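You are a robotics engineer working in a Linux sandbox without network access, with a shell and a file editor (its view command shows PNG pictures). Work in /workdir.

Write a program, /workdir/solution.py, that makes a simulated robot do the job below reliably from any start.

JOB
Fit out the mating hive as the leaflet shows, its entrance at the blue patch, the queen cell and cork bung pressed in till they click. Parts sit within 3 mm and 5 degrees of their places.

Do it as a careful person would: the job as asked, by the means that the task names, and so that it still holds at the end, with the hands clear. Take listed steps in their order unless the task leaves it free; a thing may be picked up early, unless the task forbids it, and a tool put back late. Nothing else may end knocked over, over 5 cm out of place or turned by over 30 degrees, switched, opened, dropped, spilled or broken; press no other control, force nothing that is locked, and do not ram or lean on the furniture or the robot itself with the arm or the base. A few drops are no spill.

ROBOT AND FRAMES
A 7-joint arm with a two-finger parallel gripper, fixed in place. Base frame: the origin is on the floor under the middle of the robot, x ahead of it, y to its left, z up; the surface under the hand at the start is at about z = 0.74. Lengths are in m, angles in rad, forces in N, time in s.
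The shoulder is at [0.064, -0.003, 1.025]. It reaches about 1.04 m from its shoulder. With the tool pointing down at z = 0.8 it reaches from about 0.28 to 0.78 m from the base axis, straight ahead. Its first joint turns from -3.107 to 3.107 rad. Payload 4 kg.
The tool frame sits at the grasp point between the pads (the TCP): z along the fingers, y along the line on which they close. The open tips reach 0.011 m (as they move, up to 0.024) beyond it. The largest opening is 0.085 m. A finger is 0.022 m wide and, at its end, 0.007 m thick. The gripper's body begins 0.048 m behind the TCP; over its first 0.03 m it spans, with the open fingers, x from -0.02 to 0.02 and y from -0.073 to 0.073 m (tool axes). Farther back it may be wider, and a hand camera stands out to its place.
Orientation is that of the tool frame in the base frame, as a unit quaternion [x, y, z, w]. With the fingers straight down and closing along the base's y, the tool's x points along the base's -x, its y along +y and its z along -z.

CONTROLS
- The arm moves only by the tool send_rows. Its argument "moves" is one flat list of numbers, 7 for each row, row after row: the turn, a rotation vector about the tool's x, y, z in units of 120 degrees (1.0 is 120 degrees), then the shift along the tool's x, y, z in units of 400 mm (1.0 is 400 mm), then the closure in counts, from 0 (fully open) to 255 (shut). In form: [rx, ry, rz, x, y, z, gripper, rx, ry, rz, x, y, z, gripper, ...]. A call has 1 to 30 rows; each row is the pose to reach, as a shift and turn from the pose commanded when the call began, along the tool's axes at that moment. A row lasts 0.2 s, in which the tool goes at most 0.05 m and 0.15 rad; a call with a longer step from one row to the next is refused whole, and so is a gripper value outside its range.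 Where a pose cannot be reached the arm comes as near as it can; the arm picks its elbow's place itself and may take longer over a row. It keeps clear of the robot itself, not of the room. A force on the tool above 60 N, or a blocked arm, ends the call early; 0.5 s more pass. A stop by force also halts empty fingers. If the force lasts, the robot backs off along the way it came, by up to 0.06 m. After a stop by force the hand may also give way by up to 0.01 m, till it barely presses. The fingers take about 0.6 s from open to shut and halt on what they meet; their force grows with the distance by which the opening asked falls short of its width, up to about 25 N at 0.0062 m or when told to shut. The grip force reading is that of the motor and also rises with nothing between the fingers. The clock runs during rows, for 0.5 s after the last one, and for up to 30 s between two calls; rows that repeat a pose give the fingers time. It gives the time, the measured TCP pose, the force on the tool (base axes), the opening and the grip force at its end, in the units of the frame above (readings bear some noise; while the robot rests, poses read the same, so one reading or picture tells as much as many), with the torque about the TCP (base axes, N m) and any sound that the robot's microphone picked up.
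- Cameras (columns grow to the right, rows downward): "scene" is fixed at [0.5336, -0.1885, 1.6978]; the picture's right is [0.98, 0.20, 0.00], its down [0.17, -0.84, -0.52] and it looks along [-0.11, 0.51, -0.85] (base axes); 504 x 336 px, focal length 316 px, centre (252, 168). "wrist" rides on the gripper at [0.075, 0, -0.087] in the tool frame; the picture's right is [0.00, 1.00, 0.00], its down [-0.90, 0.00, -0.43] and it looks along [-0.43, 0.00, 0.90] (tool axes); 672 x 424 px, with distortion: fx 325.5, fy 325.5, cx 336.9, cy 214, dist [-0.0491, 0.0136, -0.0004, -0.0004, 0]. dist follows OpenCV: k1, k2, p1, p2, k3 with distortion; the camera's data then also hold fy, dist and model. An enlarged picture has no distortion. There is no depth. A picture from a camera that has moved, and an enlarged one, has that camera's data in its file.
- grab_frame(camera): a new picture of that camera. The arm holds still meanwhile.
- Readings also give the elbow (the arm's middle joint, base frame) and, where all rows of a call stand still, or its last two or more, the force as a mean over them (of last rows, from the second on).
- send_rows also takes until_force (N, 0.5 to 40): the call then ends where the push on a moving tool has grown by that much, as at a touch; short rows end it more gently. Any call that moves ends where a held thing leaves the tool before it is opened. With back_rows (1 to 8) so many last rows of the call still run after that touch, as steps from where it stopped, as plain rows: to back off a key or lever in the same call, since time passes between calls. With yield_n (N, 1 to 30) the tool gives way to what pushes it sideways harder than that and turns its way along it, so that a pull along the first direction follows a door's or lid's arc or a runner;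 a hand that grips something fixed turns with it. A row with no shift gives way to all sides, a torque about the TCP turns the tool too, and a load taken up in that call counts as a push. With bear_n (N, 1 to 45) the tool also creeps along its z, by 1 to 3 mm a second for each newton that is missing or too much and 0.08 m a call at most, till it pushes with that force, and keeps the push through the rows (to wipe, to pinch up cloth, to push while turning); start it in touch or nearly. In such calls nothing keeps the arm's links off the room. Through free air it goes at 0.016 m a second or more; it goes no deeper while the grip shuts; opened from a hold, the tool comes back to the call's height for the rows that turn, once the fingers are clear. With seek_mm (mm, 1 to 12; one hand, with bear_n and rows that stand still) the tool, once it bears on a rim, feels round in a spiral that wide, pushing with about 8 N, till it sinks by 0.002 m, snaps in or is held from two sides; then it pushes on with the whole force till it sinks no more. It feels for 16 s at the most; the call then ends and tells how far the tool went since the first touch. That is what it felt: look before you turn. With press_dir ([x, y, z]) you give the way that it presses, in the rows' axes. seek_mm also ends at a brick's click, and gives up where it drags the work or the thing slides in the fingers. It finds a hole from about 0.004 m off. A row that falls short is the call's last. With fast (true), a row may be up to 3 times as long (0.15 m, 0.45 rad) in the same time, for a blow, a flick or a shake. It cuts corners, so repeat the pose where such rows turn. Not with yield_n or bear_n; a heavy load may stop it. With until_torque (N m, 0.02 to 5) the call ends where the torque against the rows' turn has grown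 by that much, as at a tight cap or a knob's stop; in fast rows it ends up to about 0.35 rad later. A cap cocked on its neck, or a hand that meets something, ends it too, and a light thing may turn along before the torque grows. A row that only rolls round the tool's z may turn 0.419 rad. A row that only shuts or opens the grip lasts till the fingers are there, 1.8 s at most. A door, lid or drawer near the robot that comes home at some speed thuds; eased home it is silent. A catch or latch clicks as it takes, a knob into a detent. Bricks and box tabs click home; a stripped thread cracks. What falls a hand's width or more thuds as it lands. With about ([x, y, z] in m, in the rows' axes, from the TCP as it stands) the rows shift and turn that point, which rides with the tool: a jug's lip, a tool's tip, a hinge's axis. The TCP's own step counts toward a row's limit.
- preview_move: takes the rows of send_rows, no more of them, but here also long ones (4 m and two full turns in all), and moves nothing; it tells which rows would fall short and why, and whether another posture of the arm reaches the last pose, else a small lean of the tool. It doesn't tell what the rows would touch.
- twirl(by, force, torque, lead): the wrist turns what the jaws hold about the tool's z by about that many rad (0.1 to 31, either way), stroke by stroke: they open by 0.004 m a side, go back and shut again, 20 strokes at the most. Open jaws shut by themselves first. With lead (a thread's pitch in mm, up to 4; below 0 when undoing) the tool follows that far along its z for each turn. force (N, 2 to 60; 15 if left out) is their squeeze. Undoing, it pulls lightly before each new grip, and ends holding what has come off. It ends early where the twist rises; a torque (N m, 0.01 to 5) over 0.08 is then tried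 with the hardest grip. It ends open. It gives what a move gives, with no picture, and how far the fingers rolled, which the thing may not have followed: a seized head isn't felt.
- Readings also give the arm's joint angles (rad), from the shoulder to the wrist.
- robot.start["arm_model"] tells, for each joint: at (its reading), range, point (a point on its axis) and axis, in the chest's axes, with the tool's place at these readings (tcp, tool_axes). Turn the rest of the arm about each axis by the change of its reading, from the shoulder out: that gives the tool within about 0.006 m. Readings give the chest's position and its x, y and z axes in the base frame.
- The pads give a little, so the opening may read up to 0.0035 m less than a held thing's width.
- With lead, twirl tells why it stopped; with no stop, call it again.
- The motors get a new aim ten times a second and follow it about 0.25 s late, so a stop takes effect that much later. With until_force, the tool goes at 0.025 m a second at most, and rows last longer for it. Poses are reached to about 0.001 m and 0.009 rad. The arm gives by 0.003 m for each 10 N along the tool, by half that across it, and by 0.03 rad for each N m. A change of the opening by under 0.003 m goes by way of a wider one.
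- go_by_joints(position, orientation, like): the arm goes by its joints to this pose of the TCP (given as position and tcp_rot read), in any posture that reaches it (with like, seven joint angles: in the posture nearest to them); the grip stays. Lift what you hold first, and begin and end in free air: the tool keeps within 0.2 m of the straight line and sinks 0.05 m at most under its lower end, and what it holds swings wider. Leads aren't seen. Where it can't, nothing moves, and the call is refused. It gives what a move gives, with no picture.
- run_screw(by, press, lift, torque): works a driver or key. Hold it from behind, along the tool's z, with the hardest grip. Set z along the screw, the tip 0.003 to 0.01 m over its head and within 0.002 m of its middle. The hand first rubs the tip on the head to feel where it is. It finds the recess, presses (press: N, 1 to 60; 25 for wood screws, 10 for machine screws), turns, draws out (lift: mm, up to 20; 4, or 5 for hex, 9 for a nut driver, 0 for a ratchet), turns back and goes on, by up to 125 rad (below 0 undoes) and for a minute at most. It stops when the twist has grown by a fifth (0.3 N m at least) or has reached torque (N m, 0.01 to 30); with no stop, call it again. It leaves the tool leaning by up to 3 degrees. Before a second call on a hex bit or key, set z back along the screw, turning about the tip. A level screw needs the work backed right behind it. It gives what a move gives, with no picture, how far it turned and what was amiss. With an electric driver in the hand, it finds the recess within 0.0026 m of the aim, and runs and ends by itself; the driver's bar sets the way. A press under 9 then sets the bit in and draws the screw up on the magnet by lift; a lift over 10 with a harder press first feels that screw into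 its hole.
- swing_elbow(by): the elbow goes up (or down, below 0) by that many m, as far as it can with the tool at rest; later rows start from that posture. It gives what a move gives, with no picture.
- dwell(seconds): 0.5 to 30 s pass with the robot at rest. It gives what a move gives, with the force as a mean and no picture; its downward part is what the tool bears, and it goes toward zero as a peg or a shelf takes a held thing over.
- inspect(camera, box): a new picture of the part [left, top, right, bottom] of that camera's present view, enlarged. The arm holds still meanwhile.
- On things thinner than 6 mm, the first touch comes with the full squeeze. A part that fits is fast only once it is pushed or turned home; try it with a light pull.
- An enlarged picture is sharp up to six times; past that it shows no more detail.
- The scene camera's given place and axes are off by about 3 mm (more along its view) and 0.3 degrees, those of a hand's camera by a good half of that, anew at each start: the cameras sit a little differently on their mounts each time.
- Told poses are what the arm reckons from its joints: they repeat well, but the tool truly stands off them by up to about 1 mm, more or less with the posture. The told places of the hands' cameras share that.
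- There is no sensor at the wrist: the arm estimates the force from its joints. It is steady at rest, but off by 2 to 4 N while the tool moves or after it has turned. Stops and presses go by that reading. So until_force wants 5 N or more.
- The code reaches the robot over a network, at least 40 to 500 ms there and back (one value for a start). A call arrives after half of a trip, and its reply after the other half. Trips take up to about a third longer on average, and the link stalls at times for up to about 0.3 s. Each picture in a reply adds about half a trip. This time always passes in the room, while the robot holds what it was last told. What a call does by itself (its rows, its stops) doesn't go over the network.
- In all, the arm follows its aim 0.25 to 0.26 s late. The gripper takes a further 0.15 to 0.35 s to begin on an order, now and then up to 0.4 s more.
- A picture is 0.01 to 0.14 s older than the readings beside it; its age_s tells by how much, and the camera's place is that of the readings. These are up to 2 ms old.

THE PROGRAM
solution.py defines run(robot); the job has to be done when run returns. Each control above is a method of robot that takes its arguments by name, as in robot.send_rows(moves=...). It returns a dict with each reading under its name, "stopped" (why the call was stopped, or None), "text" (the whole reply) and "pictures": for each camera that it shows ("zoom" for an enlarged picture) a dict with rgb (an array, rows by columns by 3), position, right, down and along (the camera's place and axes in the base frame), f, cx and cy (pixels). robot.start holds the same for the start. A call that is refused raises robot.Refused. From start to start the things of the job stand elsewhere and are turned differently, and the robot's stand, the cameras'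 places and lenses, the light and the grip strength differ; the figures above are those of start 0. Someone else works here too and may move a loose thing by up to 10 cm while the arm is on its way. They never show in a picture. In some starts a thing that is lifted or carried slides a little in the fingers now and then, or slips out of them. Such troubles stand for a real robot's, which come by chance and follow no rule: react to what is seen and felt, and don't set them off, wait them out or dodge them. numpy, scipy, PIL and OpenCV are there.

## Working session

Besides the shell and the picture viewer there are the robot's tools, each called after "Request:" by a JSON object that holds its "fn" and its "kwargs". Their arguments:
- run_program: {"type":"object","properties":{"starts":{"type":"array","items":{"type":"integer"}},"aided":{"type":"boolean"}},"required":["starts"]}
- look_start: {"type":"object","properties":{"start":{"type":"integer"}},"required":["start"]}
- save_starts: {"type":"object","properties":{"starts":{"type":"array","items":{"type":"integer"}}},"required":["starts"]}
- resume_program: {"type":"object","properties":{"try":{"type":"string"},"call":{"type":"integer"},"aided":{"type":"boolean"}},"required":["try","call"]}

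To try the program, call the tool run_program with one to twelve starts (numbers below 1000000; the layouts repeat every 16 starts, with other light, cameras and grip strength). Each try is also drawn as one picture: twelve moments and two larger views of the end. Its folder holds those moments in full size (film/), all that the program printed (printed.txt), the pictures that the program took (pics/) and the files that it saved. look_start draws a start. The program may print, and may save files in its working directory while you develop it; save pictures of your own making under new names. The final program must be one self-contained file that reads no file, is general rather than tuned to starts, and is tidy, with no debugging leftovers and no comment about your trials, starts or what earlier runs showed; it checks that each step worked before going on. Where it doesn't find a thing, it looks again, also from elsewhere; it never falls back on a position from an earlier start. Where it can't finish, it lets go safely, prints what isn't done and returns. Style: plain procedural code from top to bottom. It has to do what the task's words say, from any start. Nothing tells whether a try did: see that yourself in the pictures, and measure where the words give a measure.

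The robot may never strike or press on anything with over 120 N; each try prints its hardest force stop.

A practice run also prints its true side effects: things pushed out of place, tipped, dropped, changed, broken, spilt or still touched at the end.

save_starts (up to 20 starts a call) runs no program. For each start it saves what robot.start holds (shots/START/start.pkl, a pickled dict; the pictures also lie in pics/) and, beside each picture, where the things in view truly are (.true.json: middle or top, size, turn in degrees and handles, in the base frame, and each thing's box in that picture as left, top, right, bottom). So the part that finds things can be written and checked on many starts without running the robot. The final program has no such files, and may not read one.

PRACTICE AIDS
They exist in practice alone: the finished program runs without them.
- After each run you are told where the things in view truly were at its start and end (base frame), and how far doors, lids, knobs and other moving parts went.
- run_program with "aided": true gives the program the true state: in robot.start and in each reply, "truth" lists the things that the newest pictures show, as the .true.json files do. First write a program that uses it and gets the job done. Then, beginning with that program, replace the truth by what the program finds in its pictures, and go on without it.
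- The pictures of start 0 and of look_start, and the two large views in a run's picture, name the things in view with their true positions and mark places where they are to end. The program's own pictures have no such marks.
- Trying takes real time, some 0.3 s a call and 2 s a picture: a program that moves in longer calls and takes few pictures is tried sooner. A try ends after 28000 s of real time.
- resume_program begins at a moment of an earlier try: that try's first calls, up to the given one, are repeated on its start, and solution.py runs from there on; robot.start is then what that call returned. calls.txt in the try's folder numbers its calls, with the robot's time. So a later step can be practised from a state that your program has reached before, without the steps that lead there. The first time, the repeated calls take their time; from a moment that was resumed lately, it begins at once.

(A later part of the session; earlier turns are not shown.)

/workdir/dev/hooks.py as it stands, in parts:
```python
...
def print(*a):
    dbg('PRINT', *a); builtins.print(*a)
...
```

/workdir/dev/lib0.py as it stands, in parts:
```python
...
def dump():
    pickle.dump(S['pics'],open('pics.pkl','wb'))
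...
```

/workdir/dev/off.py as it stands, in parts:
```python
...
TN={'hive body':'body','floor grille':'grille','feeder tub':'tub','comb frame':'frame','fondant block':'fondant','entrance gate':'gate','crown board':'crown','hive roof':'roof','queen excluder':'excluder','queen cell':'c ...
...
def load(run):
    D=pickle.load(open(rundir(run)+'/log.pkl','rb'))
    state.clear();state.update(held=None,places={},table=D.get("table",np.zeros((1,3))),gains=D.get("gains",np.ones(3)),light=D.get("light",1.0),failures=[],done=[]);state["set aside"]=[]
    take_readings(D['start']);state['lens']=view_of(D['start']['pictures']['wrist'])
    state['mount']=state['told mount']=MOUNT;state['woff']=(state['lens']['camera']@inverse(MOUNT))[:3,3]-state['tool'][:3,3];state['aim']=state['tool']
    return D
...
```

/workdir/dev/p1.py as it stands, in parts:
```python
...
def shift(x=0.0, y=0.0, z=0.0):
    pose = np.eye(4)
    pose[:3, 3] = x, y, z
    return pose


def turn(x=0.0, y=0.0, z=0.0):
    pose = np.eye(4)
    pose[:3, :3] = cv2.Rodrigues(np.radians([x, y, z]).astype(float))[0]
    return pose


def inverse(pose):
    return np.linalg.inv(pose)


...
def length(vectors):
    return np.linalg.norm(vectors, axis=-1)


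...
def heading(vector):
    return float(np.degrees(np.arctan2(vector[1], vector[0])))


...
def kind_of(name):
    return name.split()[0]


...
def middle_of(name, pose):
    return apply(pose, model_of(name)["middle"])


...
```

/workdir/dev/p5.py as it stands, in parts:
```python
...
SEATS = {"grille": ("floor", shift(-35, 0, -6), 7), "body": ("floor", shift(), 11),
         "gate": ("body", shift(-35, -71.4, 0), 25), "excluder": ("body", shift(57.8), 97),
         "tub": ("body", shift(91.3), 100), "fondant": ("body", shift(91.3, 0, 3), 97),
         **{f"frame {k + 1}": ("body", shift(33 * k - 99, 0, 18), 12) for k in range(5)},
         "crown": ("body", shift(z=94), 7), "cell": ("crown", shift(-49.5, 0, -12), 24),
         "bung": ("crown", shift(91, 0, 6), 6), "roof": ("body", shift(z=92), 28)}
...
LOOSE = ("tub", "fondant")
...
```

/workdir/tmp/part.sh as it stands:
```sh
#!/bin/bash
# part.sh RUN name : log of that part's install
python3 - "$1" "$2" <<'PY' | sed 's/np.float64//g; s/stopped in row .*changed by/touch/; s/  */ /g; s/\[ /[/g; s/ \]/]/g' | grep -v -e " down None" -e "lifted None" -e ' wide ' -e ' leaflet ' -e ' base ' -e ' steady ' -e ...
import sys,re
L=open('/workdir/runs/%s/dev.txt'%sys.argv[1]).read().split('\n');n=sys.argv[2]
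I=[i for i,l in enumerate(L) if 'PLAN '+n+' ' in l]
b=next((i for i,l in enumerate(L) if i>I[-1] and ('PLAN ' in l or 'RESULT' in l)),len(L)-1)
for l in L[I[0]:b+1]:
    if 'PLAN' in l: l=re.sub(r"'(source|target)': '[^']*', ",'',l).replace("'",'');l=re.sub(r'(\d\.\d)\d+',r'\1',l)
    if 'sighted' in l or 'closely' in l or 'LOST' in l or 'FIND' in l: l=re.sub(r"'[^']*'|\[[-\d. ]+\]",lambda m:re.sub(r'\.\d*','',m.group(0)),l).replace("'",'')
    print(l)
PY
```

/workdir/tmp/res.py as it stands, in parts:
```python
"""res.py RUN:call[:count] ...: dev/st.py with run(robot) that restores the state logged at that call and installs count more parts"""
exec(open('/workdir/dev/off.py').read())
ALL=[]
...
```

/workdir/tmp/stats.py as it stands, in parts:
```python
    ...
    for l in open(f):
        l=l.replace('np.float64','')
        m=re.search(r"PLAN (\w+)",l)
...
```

```bash
cd /workdir; W=150 tmp/part.sh 039_start5078 gate | grep -v "sighted\|FIND" | head -60; echo; W=170 tmp/part.sh 039_start5060 tub | head -8; echo;  W=170 tmp/part.sh 039_start5008 "frame 2"
```

```text
[145 288s p30] PLAN gate {pose: [-0. -14.5 55.1] [-118.7 -118.7 -16.6], width: 44, cost: (21.2), name: gate, opening: 58, room: 6.0, height: 0, seated
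[153 305s p32] seen gate [-0.3 -0.4 0.1] [0.06 -0.01 0.06] 0.79 joints [80. 24. 12. 129. 7. 13. -31.]
[157 313s p32] shut 44.1 38.4 [-0.1 0.1 -0.7] [0.02 -0.14 -0.09] [0.9 -0.9 -0.8]
[159 318s p32] INDUCED gate 3
[160 320s p32] LOST gate [290 448 813] [0 -0 -45] hive [-32 -132 42] [0 -0 -0] from [-17 97 68] [0 -0 -0]
[205 386s p46] closely gate 9 [((0.57), [246 419 743] [63 77 77]), ((0.27), [280 399 743] [-88 -7 10]), ((0.18), [294 428 740] [0 -0 100])]
[205 386s p46] PLAN gate {pose: [0. 19.8 42.] [69.2 69.2 -69.2], width: 44, cost: (4.0), name: gate, opening: 58, room: (5.6), height: 0}
[214 413s p48] seen gate [0.3 0.3 0.8] [-0.05 -0.02 0.] 0.63 joints [61. 43. -1. 98. 1. 39. 128.]
[218 421s p48] shut 44.1 38.4 [0.6 -0.2 0.3] [-0.12 0.04 -0.14] [0.1 0.4 -0.3]
[225 438s p49] in hand gate [0.1 0.1 0.1] [-0.3 -0.08 0.39] 0.56 33
[227 444s p49] set down [0.2 -0.4 -0.9] [0.04 0.08 -0.02] [0. 0.4 1.1]
[277 521s p63] closely gate 9 [((0.59), [255 642 743] [74 -62 -61]), ((0.29), [238 610 740] [-85 -10 4]), ((0.23), [252 641 739] [-5 -1 100])]
[277 521s p63] PLAN gate {pose: [2.9 -19.7 26.] [-89.8 -6.2 6.2], width: 52, cost: (39.6), name: gate, opening: 57, room: (1.9), height: 0}
[285 548s p65] seen gate [-0.3 0.1 -0.8] [0.26 -0.31 0.21] 0.7 joints [75. 71. -9. 34. 12. 83. 19.]
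[289 555s p65] shut 51.9 38.8 [0.6 -0.3 -0.2] [0.1 0.01 -0.04] [0.5 0.6 -0.1]
[294 565s p66] in hand gate [-0.8 0.7 0.2] [0.5 -0.03 0.24] 0.8 5
[296 570s p66] set down [0.2 -0.4 -0.] [0.08 0.06 0.17] [-0.3 -0.3 -0.3]
[345 648s p80] closely gate 9 [((0.58), [165 448 743] [-73 -61 62]), ((0.3), [141 482 743] [-8 -122 119]), ((0.21), [136 429 738] [-8 -1 -10])]
[345 648s p80] PLAN gate {pose: [0. 19.8 42.] [69.2 69.2 -69.2], width: 44, cost: (3.4), name: gate, opening: 58, room: 6.0, height: 0}
[353 680s p82] seen gate [-0.6 0.2 -0.1] [-0.12 -0.07 -0.02] 0.63 joints [87. 41. 8. 103. -9. 37. -84.]
[357 687s p82] shut 44.1 38.3 [-0.5 0.1 0.] [-0. 0.12 0.07] [0.5 -0.5 -0.7]
[362 696s p83] in hand gate [-0.1 -0.4 -0.7] [0.2 0.12 0.] 0.57 33
[364 703s p83] set down [0.4 -0.7 -0.2] [-0.22 0.07 -0.22] [0. -0.2 1.4]
[413 781s p97] closely gate 9 [((0.56), [256 642 743] [73 -62 -62]), ((0.31), [231 614 743] [9 -122 -121]), ((0.22), [252 641 739] [-5 -2 100])]
[413 781s p97] PLAN gate {pose: [2.9 -19.7 26.] [-89.8 -6.2 6.2], width: 52, cost: (32.6), name: gate, opening: 57, room: (2.4), height: 0}
[421 811s p99] seen gate [-0.2 0. -0.6] [0.01 -0.03 0.22] 0.73 joints [74. 71. -12. 33. 15. 84. 19.]
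[425 818s p99] shut 51.9 38.4 [0.3 0. 0.4] [-0.22 0.08 0.07] [-0.6 0.6 -0.5]
[430 828s p100] in hand gate [-0.9 -0.7 0.2] [0.43 -0.11 -0.12] 0.78 5
[432 833s p100] set down [0.2 -0.4 -0.5] [-0.13 -0.13 0.04] [-0.1 0.5 1.3]
[481 909s p114] closely gate 9 [((0.59), [164 448 743] [63 -76 -76]), ((0.31), [140 482 743] [-7 -120 121]), ((0.19), [161 449 739] [-0 -0 79])]
[481 909s p114] PLAN gate {pose: [0. 19.8 42.] [69.2 69.2 -69.2], width: 44, cost: (3.5), name: gate, opening: 58, room: 6.0, height: 0}
[489 940s p116] seen gate [-0.5 -0. -0.4] [0.12 -0.02 -0.01] 0.65 joints [85. 41. 6. 103. -8. 37. -85.]
[493 947s p116] shut 44.1 38.3 [0.4 0. 0.1] [-0.05 -0.12 -0.26] [0.3 -0.5 -0.6]
[498 957s p117] in hand gate [0. -0.3 0.3] [0.32 -0. -0.] 0.58 33
[500 964s p117] set down [-0. -0.5 -0.4] [0.14 0.1 -0.21] [0.2 -0.7 0.8]
[549 1041s p131] closely gate 9 [((0.57), [256 642 743] [73 -61 -61]), ((0.33), [231 614 743] [9 -119 -123]), ((0.2), [252 641 740] [-3 -2 100])]
[549 1041s p131] PLAN gate {pose: [2.9 -19.7 26.] [-89.8 -6.2 6.2], width: 52, cost: (32.4), name: gate, opening: 57, room: 2.5, height: 0}
[557 1072s p133] seen gate [-0.4 -0. -0.5] [-0.02 0.05 0.21] 0.73 joints [73. 72. -13. 33. 15. 84. 19.]
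[561 1080s p133] shut 51.9 38.6 [-0.4 -0.1 0.3] [0.16 0. 0.22] [-0.1 0. -0.9]
[566 1090s p134] in hand gate [0.1 -0. 0.2] [0.16 -0.03 0.31] 0.79 5
[568 1095s p134] set down [0.6 0.1 -0.1] [0.05 -0.04 -0.04] [-0.7 0.2 1.]
[617 1174s p148] closely gate 9 [((0.59), [165 449 742] [63 -75 -76]), ((0.31), [141 482 744] [-7 -122 119]), ((0.19), [117 457 744] [-0 0 -100])]
[617 1174s p148] PLAN gate {pose: [0. 19.8 42.] [69.2 69.2 -69.2], width: 44, cost: (3.5), name: gate, opening: 58, room: 6.0, height: 0}
[625 1204s p150] seen gate [-0.6 0.3 -0.4] [-0.19 0.05 -0.06] 0.6 joints [86. 41. 8. 103. -10. 37. -83.]
[629 1211s p150] shut 44.1 39.0 [0.4 0. -0.3] [-0.01 0.06 -0.08] [0. -0.2 0.1]
[634 1220s p151] in hand gate [0. -0.1 0.3] [0.55 0.04 -0.04] 0.57 33
[636 1227s p151] set down [0.4 -0.2 -0.6] [-0.13 -0.04 -0.25] [0.5 -0.3 0.4]
[685 1305s p165] closely gate 9 [((0.57), [255 642 743] [73 -61 -61]), ((0.29), [232 609 742] [-87 -7 8]), ((0.21), [251 641 745] [-0 -0 100])]
[685 1305s p165] PLAN gate {pose: [2.9 -19.7 26.] [-89.8 -6.2 6.2], width: 52, cost: (32.9), name: gate, opening: 57, room: (2.3), height: 0}
[693 1336s p167] seen gate [-0.6 -0.2 -0.7] [0.03 -0. 0.21] 0.7 joints [74. 71. -13. 33. 15. 84. 19.]
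[697 1344s p167] shut 51.9 39.4 [0.5 0.1 -0.6] [-0.16 -0.19 0.1] [0.2 0.6 2.4]
[702 1354s p168] in hand gate [-0.6 0.8 0.2] [0.29 -0.03 0.25] 0.8 5
[704 1359s p168] set down [0.5 0.1 -0.1] [0.08 -0.2 0.02] [-0.5 0.6 0.8]
[753 1437s p182] closely gate 9 [((0.56), [165 449 743] [64 -76 -76]), ((0.27), [141 479 740] [83 -6 -8]), ((0.17), [161 450 745] [-0 -0 80])]
[753 1437s p182] PLAN gate {pose: [0. 19.8 42.] [69.2 69.2 -69.2], width: 44, cost: (3.2), name: gate, opening: 58, room: 6.0, height: 0}
[761 1469s p184] seen gate [-0.4 0.2 -0.2] [-0.25 0.05 -0.03] 0.63 joints [87. 41. 8. 103. -9. 37. -83.]
[765 1476s p184] shut 44.1 39.4 [0.1 -0.4 -0.1] [-0.13 0.04 -0.14] [-0.5 0.7 -1.3]
[770 1486s p185] in hand gate [0. -0.3 -0.7] [0.18 -0.02 -0.19] 0.57 33
[772 1493s p185] set down [0.4 -0.5 -0.3] [-0.13 -0.08 0.04] [0.3 -0.3 0.8]
[821 1569s p199] closely gate 9 [((0.58), [256 642 743] [74 -62 -61]), ((0.33), [231 614 743] [9 -122 -121]), ((0.2), [253 642 740] [-3 -2 100])]

[221 351s p41] PLAN tub {pose: [-0. 0. 99.9] [127.2 127.2 0.], width: 50, cost: (63.5), name: tub, opening: 64, room: 6.0, height: 21, seated: True}
[229 365s p43] seen tub [-0.3 -0.4 -0.2] [-0.16 0.04 0.04] 0.71 joints [37. 28. 14. 107. -10. 46. 23.]
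[233 370s p43] shut 49.9 22.8 [-0. -0.2 -0.4] [0.1 0.05 0.16] [-0.1 1.1 -1.]
[235 375s p43] INDUCED tub 8
[236 377s p43] >> send_rows ['heard: thud, thud']
[236 377s p43] LOST tub [522 332 887] [-0 0 -45] hive [113 -51 117] [-0 0 -0] from [-50 158 146] [-0 0 3]
[237 379s p43] FIND AGAIN tub [522 332 887] [-0 0 -45]
[253 393s p48] sighted tub [522 332 770] [((0.37), [388 101 765] [-100 42 100]), ((0.33), [387 173 761] [33 -82 36]), ((0.26), [382 256 824] [-163 70 -3])]

[423 690s p83] PLAN frame 2 {pose: [-0. 0. 97.4] [127.2 127.2 0.], width: 18, cost: (14.3), name: frame 2, opening: 27, room: 4.5, height: 0, seated: True}
[431 702s p85] seen frame 2 [0.5 1.5 0.8] [0.01 0.01 -0.19] 0.62 joints [35. 53. 13. 56. -11. 72. 21.]
[435 708s p85] shut 18.0 30.6 [-0.1 -0.1 -0.4] [-0.23 -0.17 0.28] [0.2 -1.1 0.]
[437 713s p85] INDUCED frame 2 9
[438 714s p85] LOST frame 2 [467 478 887] [-0 0 -45] hive [20 14 117] [-0 -0 -0] from [-213 16 139] [-0 -0 -0]
[439 716s p85] FIND AGAIN frame 2 [467 478 887] [-0 0 -45]
[455 732s p90] sighted frame 2 [468 479 770] [((0.48), [451 516 796] [117 42 -97]), ((0.4), [452 516 795] [27 -91 29]), ((0.41), [388 468 783] [-24 79 33])]
[484 790s p99] closely frame 2 9 [((0.5), [451 517 795] [116 40 -97]), ((0.28), [460 523 796] [115 40 -98]), ((0.29), [388 468 781] [-25 78 31])]
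[484 790s p99] PLAN frame 2 None
[484 790s p99] RESULT frame 2 dropped False
```

```bash
cd /workdir; export OMP_NUM_THREADS=1; cat tmp/stats.py; python3 tmp/stats.py 039; python3 - <<'E'
import pickle
D=pickle.load(open('/workdir/runs/039_start5002/log.pkl','rb'))
print(D['log'][-1]['truth'])
E
W=170; grep -A30 "PLAN roof" runs/039_start5002/dev.txt | sed 's/np.float64//g' | cut -c1-200; grep "mount\| base \|steady\|SEATED" runs/039_start5002/dev.txt | sed 's/np.float64//g; s/joints.*//; s/  */ /g' | cut -c1-90
```

```text
import sys,re,glob,collections,numpy as np
np.set_printoptions(suppress=True,precision=1,linewidth=200)
S=collections.defaultdict(list);I=collections.defaultdict(list)
num=lambda s:[float(x) for x in re.findall(r'-?\d+\.\d*',s)]
for pat in sys.argv[1:]:
  for f in sorted(glob.glob('/workdir/runs/%s*/dev.txt'%pat)):
    cur=None;first=False
    for l in open(f):
        l=l.replace('np.float64','')
        m=re.search(r"PLAN (\w+)",l)
        if m: cur=m[1];first=True
        if ' inserted' in l and first:
            first=False;v=num(' '.join(re.findall(r'\[([^\]]*)\]',l)[1:3]));I[cur].append(v)
        if 'felt round' in l: I[cur+'*'].append(1)
        if 'SEATED' in l:
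            g=re.findall(r'\[([^\]]*)\]',l);v=num(' '.join(g[1:3]));s=max(num(g[3]))
            if s>0: S[cur].append(v+[s])
for k in S:
    a=np.array(S[k]);b=np.array(I[k])
    print('%-8s n%d felt%d stop'%(k,len(b),len(I[k+'*'])),np.median(b[:,:3],0),'seated med',np.median(a[:,:3],0),'max',abs(a[:,:6]).max(0),'score min %.2f med %.2f'%(a[:,6].min(),np.median(a[:,6])))
grille   n12 felt0 stop [0.1 0.5 0.1] seated med [-0.6  0.2  0.2] max [1.1 1.  0.9 0.5 0.4 0.6] score min 0.55 med 0.66
body     n13 felt1 stop [0.  0.2 0.3] seated med [-0.1  0.5 -0.2] max [1.1 2.1 1.2 0.9 0.7 0.4] score min 0.26 med 0.59
gate     n11 felt0 stop [ 0.2  0.1 -0.6] seated med [0.  0.  0.4] max [0.6 0.8 1.  0.5 0.1 0.4] score min 0.61 med 0.67
excluder n12 felt1 stop [ 0.3  0.  -0.5] seated med [0.2 0.2 0.9] max [1.1 1.1 1.3 0.6 0.8 0.2] score min 0.48 med 0.53
tub      n10 felt0 stop [  0.2   0.1 -21.2] seated med [ 0.1 -0.1 -0.1] max [2.4 1.7 0.5 0.4 0.5 2.3] score min 0.64 med 0.71
fondant  n10 felt0 stop [  0.1   0.1 -25.4] seated med [-0.4  0.2  0. ] max [1.6 5.6 0.5 0.3 0.2 1.6] score min 0.04 med 0.77
frame    n49 felt0 stop [ 0.2  0.  -1.8] seated med [ 0.6 -0.1  0.3] max [2.  1.9 1.6 0.8 1.1 0.8] score min 0.50 med 0.65
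crown    n10 felt1 stop [ 0.2  0.2 -0.5] seated med [-0.2  0.1  0.3] max [1.4 1.8 0.8 0.1 0.1 0.5] score min 0.79 med 0.83
cell     n10 felt0 stop [ 0.2  0.2 -0.6] seated med [0.1 0.1 0.3] max [0.7 0.7 0.9 0.1 0.1 0. ] score min 0.72 med 0.74
bung     n9 felt0 stop [ 0.  -0.2 -0.9] seated med [ 0.2 -0.2  0.3] max [0.2 0.9 1.4 0.2 0.1 0. ] score min 0.63 med 0.74
roof     n10 felt0 stop [-0.1  0.   0.2] seated med [-0.4  0.6 -0.3] max [2.  0.8 0.9 0.2 0.3 0.4] score min 0.61 med 0.67
[{'name': 'hive body', 'centre': [0.551, -0.019, 0.82], 'size': [0.26, 0.146, 0.1], 'yaw': -90.0, 'tilt': 0, 'foot_top_z': [0.77, 0.87]}, {'name': 'floor grille', 'centre': [0.555, 0.015, 0.772], 'size': [0.1, 0.07, 0.017], 'yaw': -90.0, 'tilt': 0, 'foot_top_z': [0.764, 0.781]}, {'name': 'feeder tub', 'centre': [0.556, -0.11, 0.816], 'size': [0.05, 0.106, 0.092], 'yaw': -90.0, 'tilt': 0, 'foot_top_z': [0.77, 0.862]}, {'name': 'comb frame', 'centre': [0.555, 0.081, 0.828], 'size': [0.018, 0.122, 0.08], 'yaw': -90.0, 'tilt': 0, 'foot_top_z': [0.788, 0.868]}, {'name': 'fondant block', 'centre': [0.556, -0.11, 0.814], 'size': [0.036, 0.09, 0.08], 'yaw': -90.0, 'tilt': 0, 'foot_top_z': [0.774, 0.854]}, {'name': 'comb frame', 'centre': [0.556, 0.047, 0.828], 'size': [0.018, 0.122, 0.08], 'yaw': -90.0, 'tilt': 0, 'foot_top_z': [0.788, 0.868]}, {'name': 'comb frame', 'centre': [0.556, 0.014, 0.828], 'size': [0.018, 0.122, 0.08], 'yaw': -90.0, 'tilt': 0, 'foot_top_z': [0.788, 0.868]}, {'name': 'comb frame', 'centre': [0.556, -0.019, 0.828], 'size': [0.018, 0.122, 0.08], 'yaw': -90.0, 'tilt': 0, 'foot_top_z': [0.788, 0.868]}, {'name': 'entrance gate', 'centre': [0.485, 0.017, 0.796], 'size': [0.044, 0.006, 0.052], 'yaw': -90.0, 'tilt': 0, 'foot_top_z': [0.77, 0.822]}, {'name': 'comb frame', 'centre': [0.556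, -0.052, 0.828], 'size': [0.018, 0.122, 0.08], 'yaw': 90.0, 'tilt': 0, 'foot_top_z': [0.788, 0.868]}, {'name': 'crown board', 'centre': [0.555, -0.019, 0.877], 'size': [0.27, 0.146, 0.026], 'yaw': -90.0, 'tilt': 0, 'foot_top_z': [0.864, 0.89]}, {'name': 'hive roof', 'centre': [0.557, -0.017, 0.891], 'size': [0.286, 0.162, 0.058], 'yaw': -90.0, 'tilt': 0, 'foot_top_z': [0.862, 0.92]}, {'name': 'queen cell', 'centre': [0.556, 0.031, 0.871], 'size': [0.024, 0.024, 0.038], 'yaw': -114.0, 'tilt': 0, 'foot_top_z': [0.852, 0.89]}, {'name': 'cork bung', 'centre': [0.555, -0.11, 0.88], 'size': [0.034, 0.034, 0.02], 'yaw': -150.0, 'tilt': 0, 'foot_top_z': [0.87, 0.89]}, {'name': 'leaflet', 'centre': [0.843, 0.029, 0.873], 'size': [0.42, 0.193, 0.265], 'yaw': -81.0, 'tilt': 0, 'foot_top_z': [0.74, 1.005]}]
[1107 2063s p225] PLAN roof {'pose': '[ 0.   0.  67.8] [180.   0.   0.]', 'width': 20, 'cost': (2.675944071974267), 'name': 'roof', 'source': '[378.  372.9 739.8] [ 0.04  0.08 88.72]', 'target': '[555
[1112 2074s p226]   wide roof 0.82 0.6
[1116 2080s p227]  seen roof [ 0.6 -0.5  0.4] [ 0.05  0.18 -0.1 ] 0.78 joints [44. 38. -8. 94.  6. 48. 34.]
[1119 2085s p227]  down None [0.5 0.  0.5] [0.27 0.12 0.07] [-0.3  0.3  1. ]
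[1120 2086s p227]  shut 19.900000000000002 33.5 [0.5 0.  0.3] [0.28 0.28 0.07] [-0.1  1.5 -0.5]
[1121 2088s p227]  lifted None 19.900000000000002 [-0.1  0.  -5.6]
[1124 2098s p227]    >> swing_elbow ['out of reach, approached as far as the arm can: row 1']
[1124 2098s p227]   elbow [ 17.  31.  32.  83. -17.  72. -73.] [0.8 1.2 1.9] [-0.13 -0.32  0.16]
[1126 2101s p227]    >> swing_elbow ['out of reach, approached as far as the arm can: row 1']
[1126 2101s p227]   elbow [ 11.  29.  21.  82. -11.  70. -79.] [-0.3 -0.2  0.1] [0.11 0.25 0.16]
[1128 2102s p228]  in hand roof [ 0.1 -0.2 -0.1] [-0.28 -0.03  0.09] 0.73 5
[1128 2102s p228]  base body [-0.  0.  0.] [0. 0. 0.] 0.0 joints [ 11.  29.  21.  82. -11.  70. -79.]
[1135 2114s p228]  inserted True 0 [-0.2 -0.5  0.2] [ 0.07 -0.13  0.15] [ 0.3  0.9 -2.2] False
[1146 2129s p230]   steady floor [0. 0. 0.] [ 0. -0. -0.] 0.0 2
[1146 2129s p230] SEATED roof [-1.1  0.8  0.2] [ 0.15  0.13 -0.08] [0.61] (0.9026548672566371, (0.595))
[1146 2129s p230] RESULT roof plain True
[1147 2131s p230] PRINT The hive is fitted out.
[1147 2131s p230] USAGE 304 MB 412 s cpu
[36 59s p10] mount [ 0.7 1.2 -0.4] [-0.11 -0.12 -0.14] [554.3 -19.2 770.1] [ 0. 0. -89.9]
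[144 279s p38] base floor [0.5 0.7 0.3] [-0. 0. -0.02] 0.84 
[161 303s p40] steady floor [ 0. 0. -0.] [-0.03 0.01 -0.01] 0.82 2
[161 303s p40] SEATED grille [0.3 0.4 0.1] [ 0.14 0.21 -0.04] [0.63] (1.0, (1.0))
[180 345s p43] base floor [-0.5 0.1 0. ] [ 0. 0. -0.02] 0.96 
[198 373s p45] steady floor [-0.1 -0.2 0.1] [0.01 0. 0.06] 0.68 2
[198 373s p45] SEATED body [-0.1 0.1 -1. ] [-0.26 0.2 0.14] [0.69] (0.9363295880149812, (0
[284 523s p65] base body [ 0.6 0.1 -0.1] [ 0. -0. 0.11] 0.93 
[287 527s p66] base body [ 0.2 0.1 -0.1] [-0.01 -0. -0.01] 0.69 
[306 559s p68] steady body [-0.1 0.7 -0.3] [ 0.01 -0. 0.02] 0.88 2
[306 559s p68] SEATED gate [-0.1 0.5 0.2] [ 0.25 -0.1 -0.02] [0.68] (0.9735449735449735, (
[324 592s p71] base body [-0.3 -0.3 -0.1] [-0. -0.01 0. ] 0.72 
[342 623s p73] steady body [-0. 0.4 0.4] [ 0.03 0.03 -0.03] 0.6 2
[342 623s p73] SEATED excluder [-0.2 0.2 1.2] [ 0.57 -0.22 -0.13] [0.52] (0.78934010152284
[359 657s p76] base body [-0.2 -0.1 0.3] [0.01 0.01 0. ] 0.68 
[374 682s p77] steady body [ 0.3 0.4 -0.2] [ 0. -0.01 -0.04] 0.69 1
[374 682s p77] SEATED tub [-0.1 -0.8 0.2] [-0.14 -0.11 -0.6 ] [0.74] (0.7393617021276596, 
[391 713s p80] base body [0.3 0.2 0. ] [-0. -0.01 0.01] 0.69 
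[406 737s p81] steady body [ 0.5 0.5 -0.2] [-0. 0. -0.15] 0.72 1
[406 737s p81] SEATED tub [-0.3 -0.4 0.1] [ 0.2 -0.13 -0.51] [0.73] (0.640625, (0.64))
[410 742s p82] steady body [ 0.4 0.4 -0. ] [-0. -0. -0.15] 0.71 1
[410 742s p82] SEATED fondant [ 0. -0.4 0. ] [-0. -0. 0.] [0.83] (0.8592964824120602, (0.9
[671 1294s p148] base body [0.5 0.3 0. ] [-0.02 0. -0.16] 0.62 
[688 1318s p150] steady body [-2.1 -0.1 -0.3] [-0.02 -0. -0.05] 0.64 2
[688 1318s p150] SEATED frame 1 [1.3 0.2 0.9] [-0.02 -0.76 0.3 ] [0.67] (0.9675, (1.0))
[706 1350s p153] base body [-1.8 0.1 -0.3] [-0. 0. -0.02] 0.65 
[726 1378s p156] steady body [-0.3 -0.2 -0.2] [-0.01 0.01 -0. ] 0.6 2
[726 1378s p156] SEATED frame 2 [1.2 0.5 1.2] [-0. -0.64 0.15] [0.63] (0.9624060150375939,
[744 1409s p159] base body [-0. -0.1 -0.2] [ 0.01 -0. 0.03] 0.65 
[764 1437s p162] steady body [-0.3 0. 0.1] [-0.01 0. -0.05] 0.63 2
[764 1437s p162] SEATED frame 3 [1.8 0.4 1.2] [ 0.02 -0.66 0.03] [0.66] (0.962406015037593
[782 1469s p165] base body [-0.5 0. -0. ] [ 0.02 -0. 0.02] 0.65 
[802 1497s p168] steady body [0.2 0. 0.4] [ 0.03 -0.02 -0.03] 0.56 2
[802 1497s p168] SEATED frame 4 [1.1 0.5 1.5] [ 0.01 -0.57 0.11] [0.59] (0.9325, (1.0))
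[950 1808s p203] base body [0.2 0.2 0.2] [ 0.02 -0. -0.04] 0.72 
[970 1836s p206] steady body [0.1 0.1 0.2] [ 0. -0.01 -0. ] 0.7 2
[970 1836s p206] SEATED frame 5 [0.7 0.3 0.9] [ 0.03 -0.45 0.02] [0.73] (0.814070351758793
[974 1840s p207] steady body [0. 0.1 0.1] [-0.01 -0. 0. ] 0.71 1
[974 1840s p207] SEATED tub [ 1.2 -1.9 -1.1] [-0.58 -0.13 -0.24] [0.68] (0.598360655737704
[978 1844s p208] steady body [-0.2 0.2 0.9] [-0. -0. -0.] 0.71 1
[978 1844s p208] SEATED fondant [ 2. -0.4 0. ] [0. 0. 0.] [0.84] (0.8434343434343434, (0.9
[996 1876s p209] steady body [-0.7 0.1 0.3] [ 0. -0.06 0.04] 0.72 1
[996 1876s p209] SEATED tub [-0.1 -0.1 0. ] [-0.01 0.13 -0.1 ] [0.9] (0.5208333333333334, 
[1000 1880s p210] steady body [-0.9 0.2 0.4] [ 0. -0.01 0.02] 0.74 1
[1000 1880s p210] SEATED fondant [ 0. -0. 0.] [0. 0. 0.8] [0.83] (0.8161764705882353, (0.6
[1018 1914s p213] base body [-0. 0. 0.] [0. 0. 0.] 0.0 
[1035 1938s p215] steady floor [ 0.4 -0.8 0. ] [ 0. -0. 0.11] 0.61 2
[1035 1938s p215] SEATED crown [-0.5 0.9 0.4] [ 0.06 -0.02 -0.16] [0.87] (0.90265486725663
[1052 1974s p218] base crown [ 0.1 -0.6 -0.3] [-0.01 -0.01 0.02] 0.62 
[1070 2001s p220] steady crown [ 0.1 0.6 -0.1] [0. 0. 0.02] 0.79 2
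[1070 2001s p220] SEATED cell [-0.1 -0.7 0.6] [ 0.02 -0.06 -0. ] [0.82] (0.987261146496815
[1089 2039s p223] base crown [ 0.2 -0.3 0. ] [-0.01 -0. 0.07] 0.73 
[1106 2063s p225] steady crown [0.2 0. 1. ] [-0. -0. -0.08] 0.85 2
[1106 2063s p225] SEATED bung [ 0.2 -0. 0.3] [-0.03 0.01 0. ] [0.89] (1.0, (0.835))
[1128 2102s p228] base body [-0. 0. 0.] [0. 0. 0.] 0.0 
[1146 2129s p230] steady floor [0. 0. 0.] [ 0. -0. -0.] 0.0 2
[1146 2129s p230] SEATED roof [-1.1 0.8 0.2] [ 0.15 0.13 -0.08] [0.61] (0.9026548672566371
```

```bash
cd /workdir; export OMP_NUM_THREADS=1; cat > tmp/acc.py <<'E'
"""acc.py PATTERNS: true end errors of finished runs (hive frame), against nominal and against the body"""
exec(open('/workdir/dev/off.py').read())
import collections
try: C=pickle.load(open('tmp/acc.pkl','rb'))
except Exception: C={}
runs=[r for p in sys.argv[1:] for r in sorted(glob.glob('runs/%s_*'%p)) if os.path.exists(r+'/log.pkl') and 'fitted out' in open(r+'/printed.txt').read()]
for run in runs:
    if run in C: continue
    D=load(run);L=D['log'];h=next(e for e in L if 'grille' in e['places'])['places']['floor']
    W=turn(z=round(heading(h[:3,0])/45)*45+90);q=(inverse(W)@h)[:3,3];h=W@shift(round((q[0]-5)/25)*25+5,round((q[1]-30)/25)*25+30,770)@turn(z=-90)
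    P={'floor':h};R={'est':(inverse(h)@D['places']['floor'])[:3,3],'est0':(inverse(h)@next(e for e in L if 'grille' in e['places'])['places']['floor'])[:3,3]}
    for n,(b,p,_) in SEATS.items():
        P[n]=P[b]@p;m=middle_of(n,P[n])
        for e in L[::-1]:
            ts=[t for t in e['truth'] or [] if TN.get(t['name'])==kind_of(n) and length(np.array(t['centre'])*1000-m)<16]
            if ts: R[n]=(np.array(ts[0]['centre'])*1000-m)@h[:3,:3];break
    C[run]=R
pickle.dump(C,open('tmp/acc.pkl','wb'))
S=collections.defaultdict(list)
for run in runs:
    for n,d in C[run].items(): S[kind_of(n)].append((d,d-C[run]['body'],d-C[run]['crown'],run[5:].replace('start','')))
np.set_printoptions(precision=1)
for k,v in S.items():
    a,b,c=(np.array([x[i] for x in v]) for i in range(3))
    print('%-8s n%3d mean'%(k,len(a)),a.mean(0),'sd',a.std(0)[:2],'max',abs(a).max(0),'>2.5: %d >3: %d'%((length(a)>2.5).sum(),(length(a)>3).sum()),'| vs body max',abs(b).max(0)[:2],'>2.5: %d >3: %d'%((length(b)>2.5).sum(),(length(b)>3).sum()),*(['| vs crown',abs(c).max(0)[:2]] if k=='roof' else []),[x[3] for x in v if length(x[0])>2.9 or length(x[1])>2.9])
E
python3 tmp/acc.py 025 026 027 029 039
```

```text
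est      n 44 mean [-0.3 -0.4 -0.2] sd [0.8 0.6] max [1.8 1.7 1. ] >2.5: 0 >3: 0 | vs body max [1.4 2.2] >2.5: 0 >3: 0 []
est0     n 44 mean [-0.1 -0.9  0. ] sd [0.6 0.7] max [1.  2.4 0.9] >2.5: 1 >3: 0 | vs body max [2.4 2.9] >2.5: 1 >3: 1 ['025_108']
grille   n 44 mean [-0.4 -0.1 -0.5] sd [0.5 0.5] max [1.1 1.2 0.5] >2.5: 0 >3: 0 | vs body max [2.  1.5] >2.5: 0 >3: 0 []
body     n 44 mean [-0.2  0.1  0. ] sd [0.8 0.6] max [1.5 1.1 0. ] >2.5: 0 >3: 0 | vs body max [0. 0.] >2.5: 0 >3: 0 []
gate     n 43 mean [-0.3  0.2  0. ] sd [0.8 0.6] max [2.  1.4 0. ] >2.5: 0 >3: 0 | vs body max [1.1 1.5] >2.5: 0 >3: 0 []
excluder n 44 mean [-0.9  0.3  0. ] sd [0.7 1. ] max [2.3 2.5 0. ] >2.5: 1 >3: 0 | vs body max [1.9 2.1] >2.5: 0 >3: 0 []
tub      n 44 mean [-0.3  0.3  0. ] sd [0.9 1.2] max [2.3 4.  0. ] >2.5: 3 >3: 2 | vs body max [2.3 3.5] >2.5: 4 >3: 3 ['026_124', '026_125', '039_5067']
fondant  n 44 mean [-0.1  0.4  1. ] sd [1.1 1. ] max [2.3 1.9 1. ] >2.5: 4 >3: 0 | vs body max [2.7 2.2] >2.5: 3 >3: 2 ['025_108', '026_125']
frame    n220 mean [-0.3  0.1  0. ] sd [1.  0.8] max [2.3 2.  0. ] >2.5: 2 >3: 0 | vs body max [1.9 1.5] >2.5: 0 >3: 0 []
crown    n 44 mean [-0.1 -0.3  0. ] sd [1.  0.6] max [2.  1.2 0. ] >2.5: 0 >3: 0 | vs body max [1.4 1.5] >2.5: 0 >3: 0 []
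cell     n 44 mean [-0.1 -0.2  0. ] sd [1.  0.7] max [1.8 1.8 0. ] >2.5: 0 >3: 0 | vs body max [1.5 1.5] >2.5: 0 >3: 0 []
bung     n 44 mean [-0.2 -0.4  0. ] sd [0.9 0.7] max [2. 2. 0.] >2.5: 0 >3: 0 | vs body max [1.9 1.5] >2.5: 0 >3: 0 []
roof     n 44 mean [-0.1  0.1  0. ] sd [1.3 0.7] max [3.1 2.  0. ] >2.5: 2 >3: 2 | vs body max [2.1 1.5] >2.5: 0 >3: 0 | vs crown [2.8 2. ] ['025_111', '039_5002']
```

```bash
cd /workdir; export OMP_NUM_THREADS=1; cat tmp/tr.py; grep "SEATED tub\|SEATED fondant\|PLAN\|LOST" runs/039_start5067/dev.txt | sed 's/np.float64//g; s/{.*//; s/  */ /g' | cut -c1-90 | sed -n '5,$p'; python3 tmp/tr.py 039_start5067 tub 0 400 | tail -30
```

```text
"""tr.py RUN name a b: truth of a part (against its true seat) and my estimate, per picture"""
exec(open('/workdir/dev/off.py').read())
run,n,a,b=sys.argv[1:5];D=load(run);L=D['log'];first=true_places(L[:24]);R=turn(z=heading(D['places']['floor'][:3,0]))
h=shift(*np.mean([(shift(*first['frame %d'%(k+1)][:3,3])@R@shift(-195-40*k,0,22))[:3,3] for k in range(5)],0))@R
W=turn(z=round(heading(h[:3,0])/45)*45+90);q=(inverse(W)@h)[:3,3];h=W@shift(round((q[0]-5)/25)*25+5,round((q[1]-30)/25)*25+30,770)@turn(z=-90)
P={'floor':h}
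for k,(bb,p,_) in SEATS.items(): P[k]=P[bb]@p
m=middle_of(n,P[n]);last=None
for i in range(int(a),min(int(b)+1,len(L))):
    e=L[i];ts=sorted([t for t in e['truth'] or [] if TN.get(t['name'])==kind_of(n)],key=lambda t:length(np.array(t['centre'])*1000-m))
    tb=[t for t in e['truth'] or [] if t['name']=='hive body']
    s=''
    if ts: s='true %s yaw %.0f tilt %d'%(((np.array(ts[0]['centre'])*1000-m)@h[:3,:3]).round(1),(ts[0]['yaw']-heading(h[:3,0])+90)%180-90,ts[0]['tilt'])
    if e['held'] and e['held'][0]==n: s+=' held %s'%((middle_of(n,e['tool']@e['held'][1])-m)@h[:3,:3]).round(1)
    if tb and 'body' in e['places']: s+=' body true %s est %s'%(((np.array(tb[0]['centre'])*1000-middle_of('body',h))@h[:3,:3]).round(1),brief(inverse(h)@e['places']['body']))
    if s!=last: print(i,e['by'],s)
    last=s
[267 439s p55] PLAN tub 
[301 497s p59] SEATED tub [-0.5 -0.9 -0. ] [-0.38 0.09 0.29] [0.69] (0.746031746031746, (0
[302 497s p59] PLAN fondant 
[333 548s p63] SEATED tub [-1.4 0.2 0. ] [ 0.32 -0.1 0.28] [0.69] (0.5042016806722689, (0.
[337 551s p64] SEATED fondant [-0. 0.8 0. ] [ 0. 0. -0.8] [0.81] (0.8838383838383839, (0.9
[355 580s p65] SEATED tub [-1.1 -0.8 -0. ] [0.21 0.04 0.19] [0.79] (0.4489795918367347, (0
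[359 583s p66] SEATED fondant [0. 0.4 0. ] [ 0. 0. -0.8] [0.75] (0.9104477611940298, (0.67
[360 583s p66] PLAN frame 1 
[374 608s p68] LOST frame 1 [423. 454.6 887.6] [ -0.25 0.42 -45.08] hive [ 7.5 17. 117.3] 
[421 686s p82] PLAN frame 1 
[489 826s p99] PLAN frame 1 
[539 937s p113] PLAN frame 1 
[590 1049s p128] PLAN frame 1 
[656 1183s p144] PLAN frame 1 
[690 1250s p149] PLAN frame 2 
[705 1274s p151] LOST frame 2 [572.4 283. 841.8] [ 0.33 0.67 -45.33] hive [233.1 0.3 72.1]
[751 1347s p165] PLAN frame 2 
[790 1412s p171] PLAN frame 3 
[828 1466s p177] PLAN frame 4 
[863 1515s p182] PLAN frame 5 
[902 1570s p188] SEATED tub [ 0.3 -0.9 0. ] [ 0.13 -0.04 0.24] [0.69] (0.4094488188976378,
[906 1574s p189] SEATED fondant [2. 0. 0.] [-0. -0. -0.8] [0.8] (0.8888888888888888, (0.99
[919 1598s p190] SEATED tub [ 0.5 -0.4 -0.1] [0.2 0.18 0.2 ] [0.83] (0.4444444444444444, (
[923 1602s p191] SEATED fondant [2. 1.2 0. ] [-0. -0. -0.8] [0.74] (0.8016528925619835, (0
[935 1622s p192] SEATED tub [ 0.5 -0.1 0. ] [0.25 0.16 0.19] [0.86] (0.4318181818181818, (
[939 1626s p193] SEATED fondant [ 0. -1.2 0. ] [-0. -0. -0.8] [0.73] (0.9090909090909091, 
[940 1626s p193] PLAN crown 
[974 1676s p198] PLAN cell 
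[989 1703s p200] LOST cell [369.8 484.9 894.1] [-0.12 0.48 55.18] hive [-50.9 0. 124.2] [ 
[1034 1762s p214] PLAN cell 
[1102 1888s p231] PLAN cell 
[1137 1960s p235] PLAN bung 
[1173 2024s p240] PLAN roof 
0 find_floor true [121.8 114.1 -30. ] yaw 88 tilt 0
12 confirm true [121.8 114.1 -30. ] yaw 88 tilt 0 body true [-349.   52.  -30.] est [-346.91   49.9   -30.92] [-0.13 -0.21 -3.83]
42 look_at_work true [121.8 114.1 -30. ] yaw 88 tilt 0
43 side_by_side true [121.8 114.1 -30. ] yaw 88 tilt 0 body true [-0.4  0.3  0. ] est [ 0.51 -0.53  0.07] [-0.01 -0.01  0.15]
45 all_in_place true [121.8 114.1 -30. ] yaw 88 tilt 0 body true [-0.4  0.3  0. ] est [ 0.17 -0.36  0.02] [-0.02 -0.2   0.26]
48 look_at_work true [121.8 114.1 -30. ] yaw 88 tilt 0 body true [-0.4  0.3  0. ] est [-0.31 -0.45  0.03] [-0.07 -0.2   0.27]
49 side_by_side true [121.8 114.1 -30. ] yaw 88 tilt 0 body true [-0.4  0.3  0. ] est [-0.33 -0.45 -0.1 ] [-0.09 -0.2   0.25]
54 side_by_side true [121.8 114.1 -30. ] yaw 88 tilt 0 body true [-0.4  0.3  0. ] est [-0.5  -1.21 -0.  ] [-0.12 -0.16  0.24]
58 look_at_work true [ -1.2   1.  115. ] yaw 0 tilt 0 held [ -1.3   0.7 118. ] body true [-0.4  0.3  0. ] est [-0.5  -1.21 -0.  ] [-0.12 -0.16  0.24]
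59 side_by_side true [-0.5  0.3  0. ] yaw 0 tilt 0 body true [-0.4  0.3  0. ] est [-0.34 -1.13  0.22] [-0.14 -0.15  0.24]
63 side_by_side true [-0.5  0.3  0. ] yaw 0 tilt 0 body true [1.  0.3 0. ] est [-0.22 -1.53  0.27] [-0.15 -0.13  0.25]
65 side_by_side true [-0.5 -1.1  0. ] yaw 0 tilt 0 body true [1.  0.3 0. ] est [-0.22 -1.53  0.27] [-0.15 -0.13  0.25]
148 side_by_side true [-0.5 -1.1  0. ] yaw 0 tilt 0 body true [-0.4  0.3  0. ] est [ 1.1  -0.4  -0.05] [-0.17 -0.12  0.09]
169 insert true [-0.5 -1.1  0. ] yaw 0 tilt 0 body true [-0.4  0.3  0. ] est [-0.57 -0.49 -0.33] [-0.19 -0.1   0.13]
175 insert true [-0.5 -1.1  0. ] yaw 0 tilt 0 body true [-0.4  0.3  0. ] est [-1.16 -0.31 -0.43] [-0.2  -0.08  0.14]
181 side_by_side true [-0.5 -1.1  0. ] yaw 0 tilt 0 body true [-0.4  0.3  0. ] est [-1.13 -0.46 -0.37] [-0.21 -0.05  0.14]
186 side_by_side true [-0.5 -1.1  0. ] yaw 0 tilt 0 body true [-0.4  0.3  0. ] est [-1.13 -0.83 -0.23] [-0.2  -0.04  0.16]
190 side_by_side true [-1.2 -0.4  0. ] yaw 0 tilt 0 body true [-0.4  0.3  0. ] est [-1.13 -0.83 -0.23] [-0.2  -0.04  0.16]
192 side_by_side true [-0.5  0.3  0. ] yaw 0 tilt 0 body true [-0.4  0.3  0. ] est [-1.13 -0.83 -0.23] [-0.2  -0.04  0.16]
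217 set_down true [0.9 3.1 0. ] yaw 0 tilt 0 body true [ 0.3 -0.4  0. ] est [-1.13 -0.83 -0.23] [-0.2  -0.04  0.16]
```

```bash
cd /workdir; export OMP_NUM_THREADS=1; cat > tmp/jolt.py <<'E'
exec(open('/workdir/dev/off.py').read())
for run in [r for p in sys.argv[1:] for r in sorted(glob.glob('runs/%s_*'%p)) if os.path.exists(r+'/log.pkl')]:
    D=load(run);L=D['log'];last={};h=D['places'].get('floor');out=[]
    for i,e in enumerate(L):
        for t in e['truth'] or []:
            n=TN.get(t['name'])
            if n in ('tub','fondant','body','crown','excluder','gate') and n in e['done'] and ('fondant' in e['done'] or n!='tub'):
                c=np.array(t['centre'])*1000
                if n in last and length(c-last[n][1])>1.6 and not (e['done'][-1]=='frame 5' and n in LOOSE and e['by']=='side_by_side' and i-last[n][0]==1): out.append('%s p%d-%d(%s,after %s)%s'%(n,last[n][0],i,e['by'],e['done'][-1],((c-last[n][1])@h[:3,:3]).round(1)))
                last[n]=i,c
    if out: print(run[5:],out)
E
python3 tmp/jolt.py 025 026 027 029 039
```

```text
025_start108 ['body p56-57(side_by_side,after fondant)[-2.8 -0.   0. ]', 'gate p56-57(side_by_side,after fondant)[-2.1  0.7  0. ]']
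025_start110 ['body p77-78(side_by_side,after fondant)[-2. -0. -0.]', 'gate p77-78(side_by_side,after fondant)[-2.  1.  0.]', 'excluder p77-78(side_by_side,after fondant)[-2. -0. -0.]']
025_start114 ['gate p60-61(side_by_side,after fondant)[-2. -0. -0.]']
025_start117 ['body p48-49(side_by_side,after tub)[2. 0. 0.]', 'body p69-70(side_by_side,after frame 2)[-2. -0. -0.]', 'gate p69-70(side_by_side,after frame 2)[-2. -0. -0.]']
025_start95 ['gate p49-50(side_by_side,after tub)[ 2.8  0.  -0. ]']
026_start120 ['body p35-36(side_by_side,after body)[0. 2. 0.]']
026_start124 ['body p78-79(insert,after frame 1)[-0.  -1.4  1. ]']
026_start125 ['body p116-117(side_by_side,after fondant)[-2.8  0.  -0. ]']
027_start130 ['body p36-37(side_by_side,after body)[-1. -2. -0.]', 'body p51-52(side_by_side,after tub)[ 2. -0.  0.]', 'gate p51-52(side_by_side,after tub)[ 2. -0.  0.]', 'body p58-59(side_by_side,after fondant)[-2.  0. -0.]']
027_start133 ['body p83-84(side_by_side,after fondant)[-2. -0.  0.]']
027_start134 ['body p57-58(side_by_side,after fondant)[-2.1  0.7  0. ]']
027_start137 ['gate p67-68(side_by_side,after tub)[ 2.1 -0.7  0. ]', 'gate p74-75(side_by_side,after fondant)[-2.8  0.   0. ]']
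027_start141 ['gate p98-99(side_by_side,after frame 2)[-2.1  0.7 -0. ]']
029_start150 ['body p86-87(side_by_side,after frame 3)[-2.1 -0.7  0. ]']
039_start153 ['body p67-68(side_by_side,after fondant)[-2.1 -0.7 -0. ]', 'gate p67-68(side_by_side,after fondant)[-2.1  0.7  0. ]']
039_start5002 ['body p148-149(side_by_side,after fondant)[-2.  0.  0.]', 'gate p148-149(side_by_side,after fondant)[-2.  0.  0.]']
039_start5024 ['body p115-116(side_by_side,after fondant)[-2.1 -0.7 -0. ]']
039_start5067 ['gate p62-63(side_by_side,after tub)[ 2.1 -0.7  0. ]', 'gate p147-148(side_by_side,after fondant)[-3.5  0.7 -0. ]', 'tub p216-217(set_down,after crown)[1.4 2.8 0. ]', 'fondant p216-217(set_down,after crown)[2.8 1.4 0. ]', 'gate p216-217(set_down,after crown)[ 1.4 -1.4 -0. ]', 'excluder p216-217(set_down,after crown)[0.7 2.1 0. ]']
039_start5070 ['body p70-71(side_by_side,after fondant)[-2. -0. -0.]']
039_start5078 ['body p279-280(side_by_side,after tub)[ 2.1 -0.7  0. ]']
```

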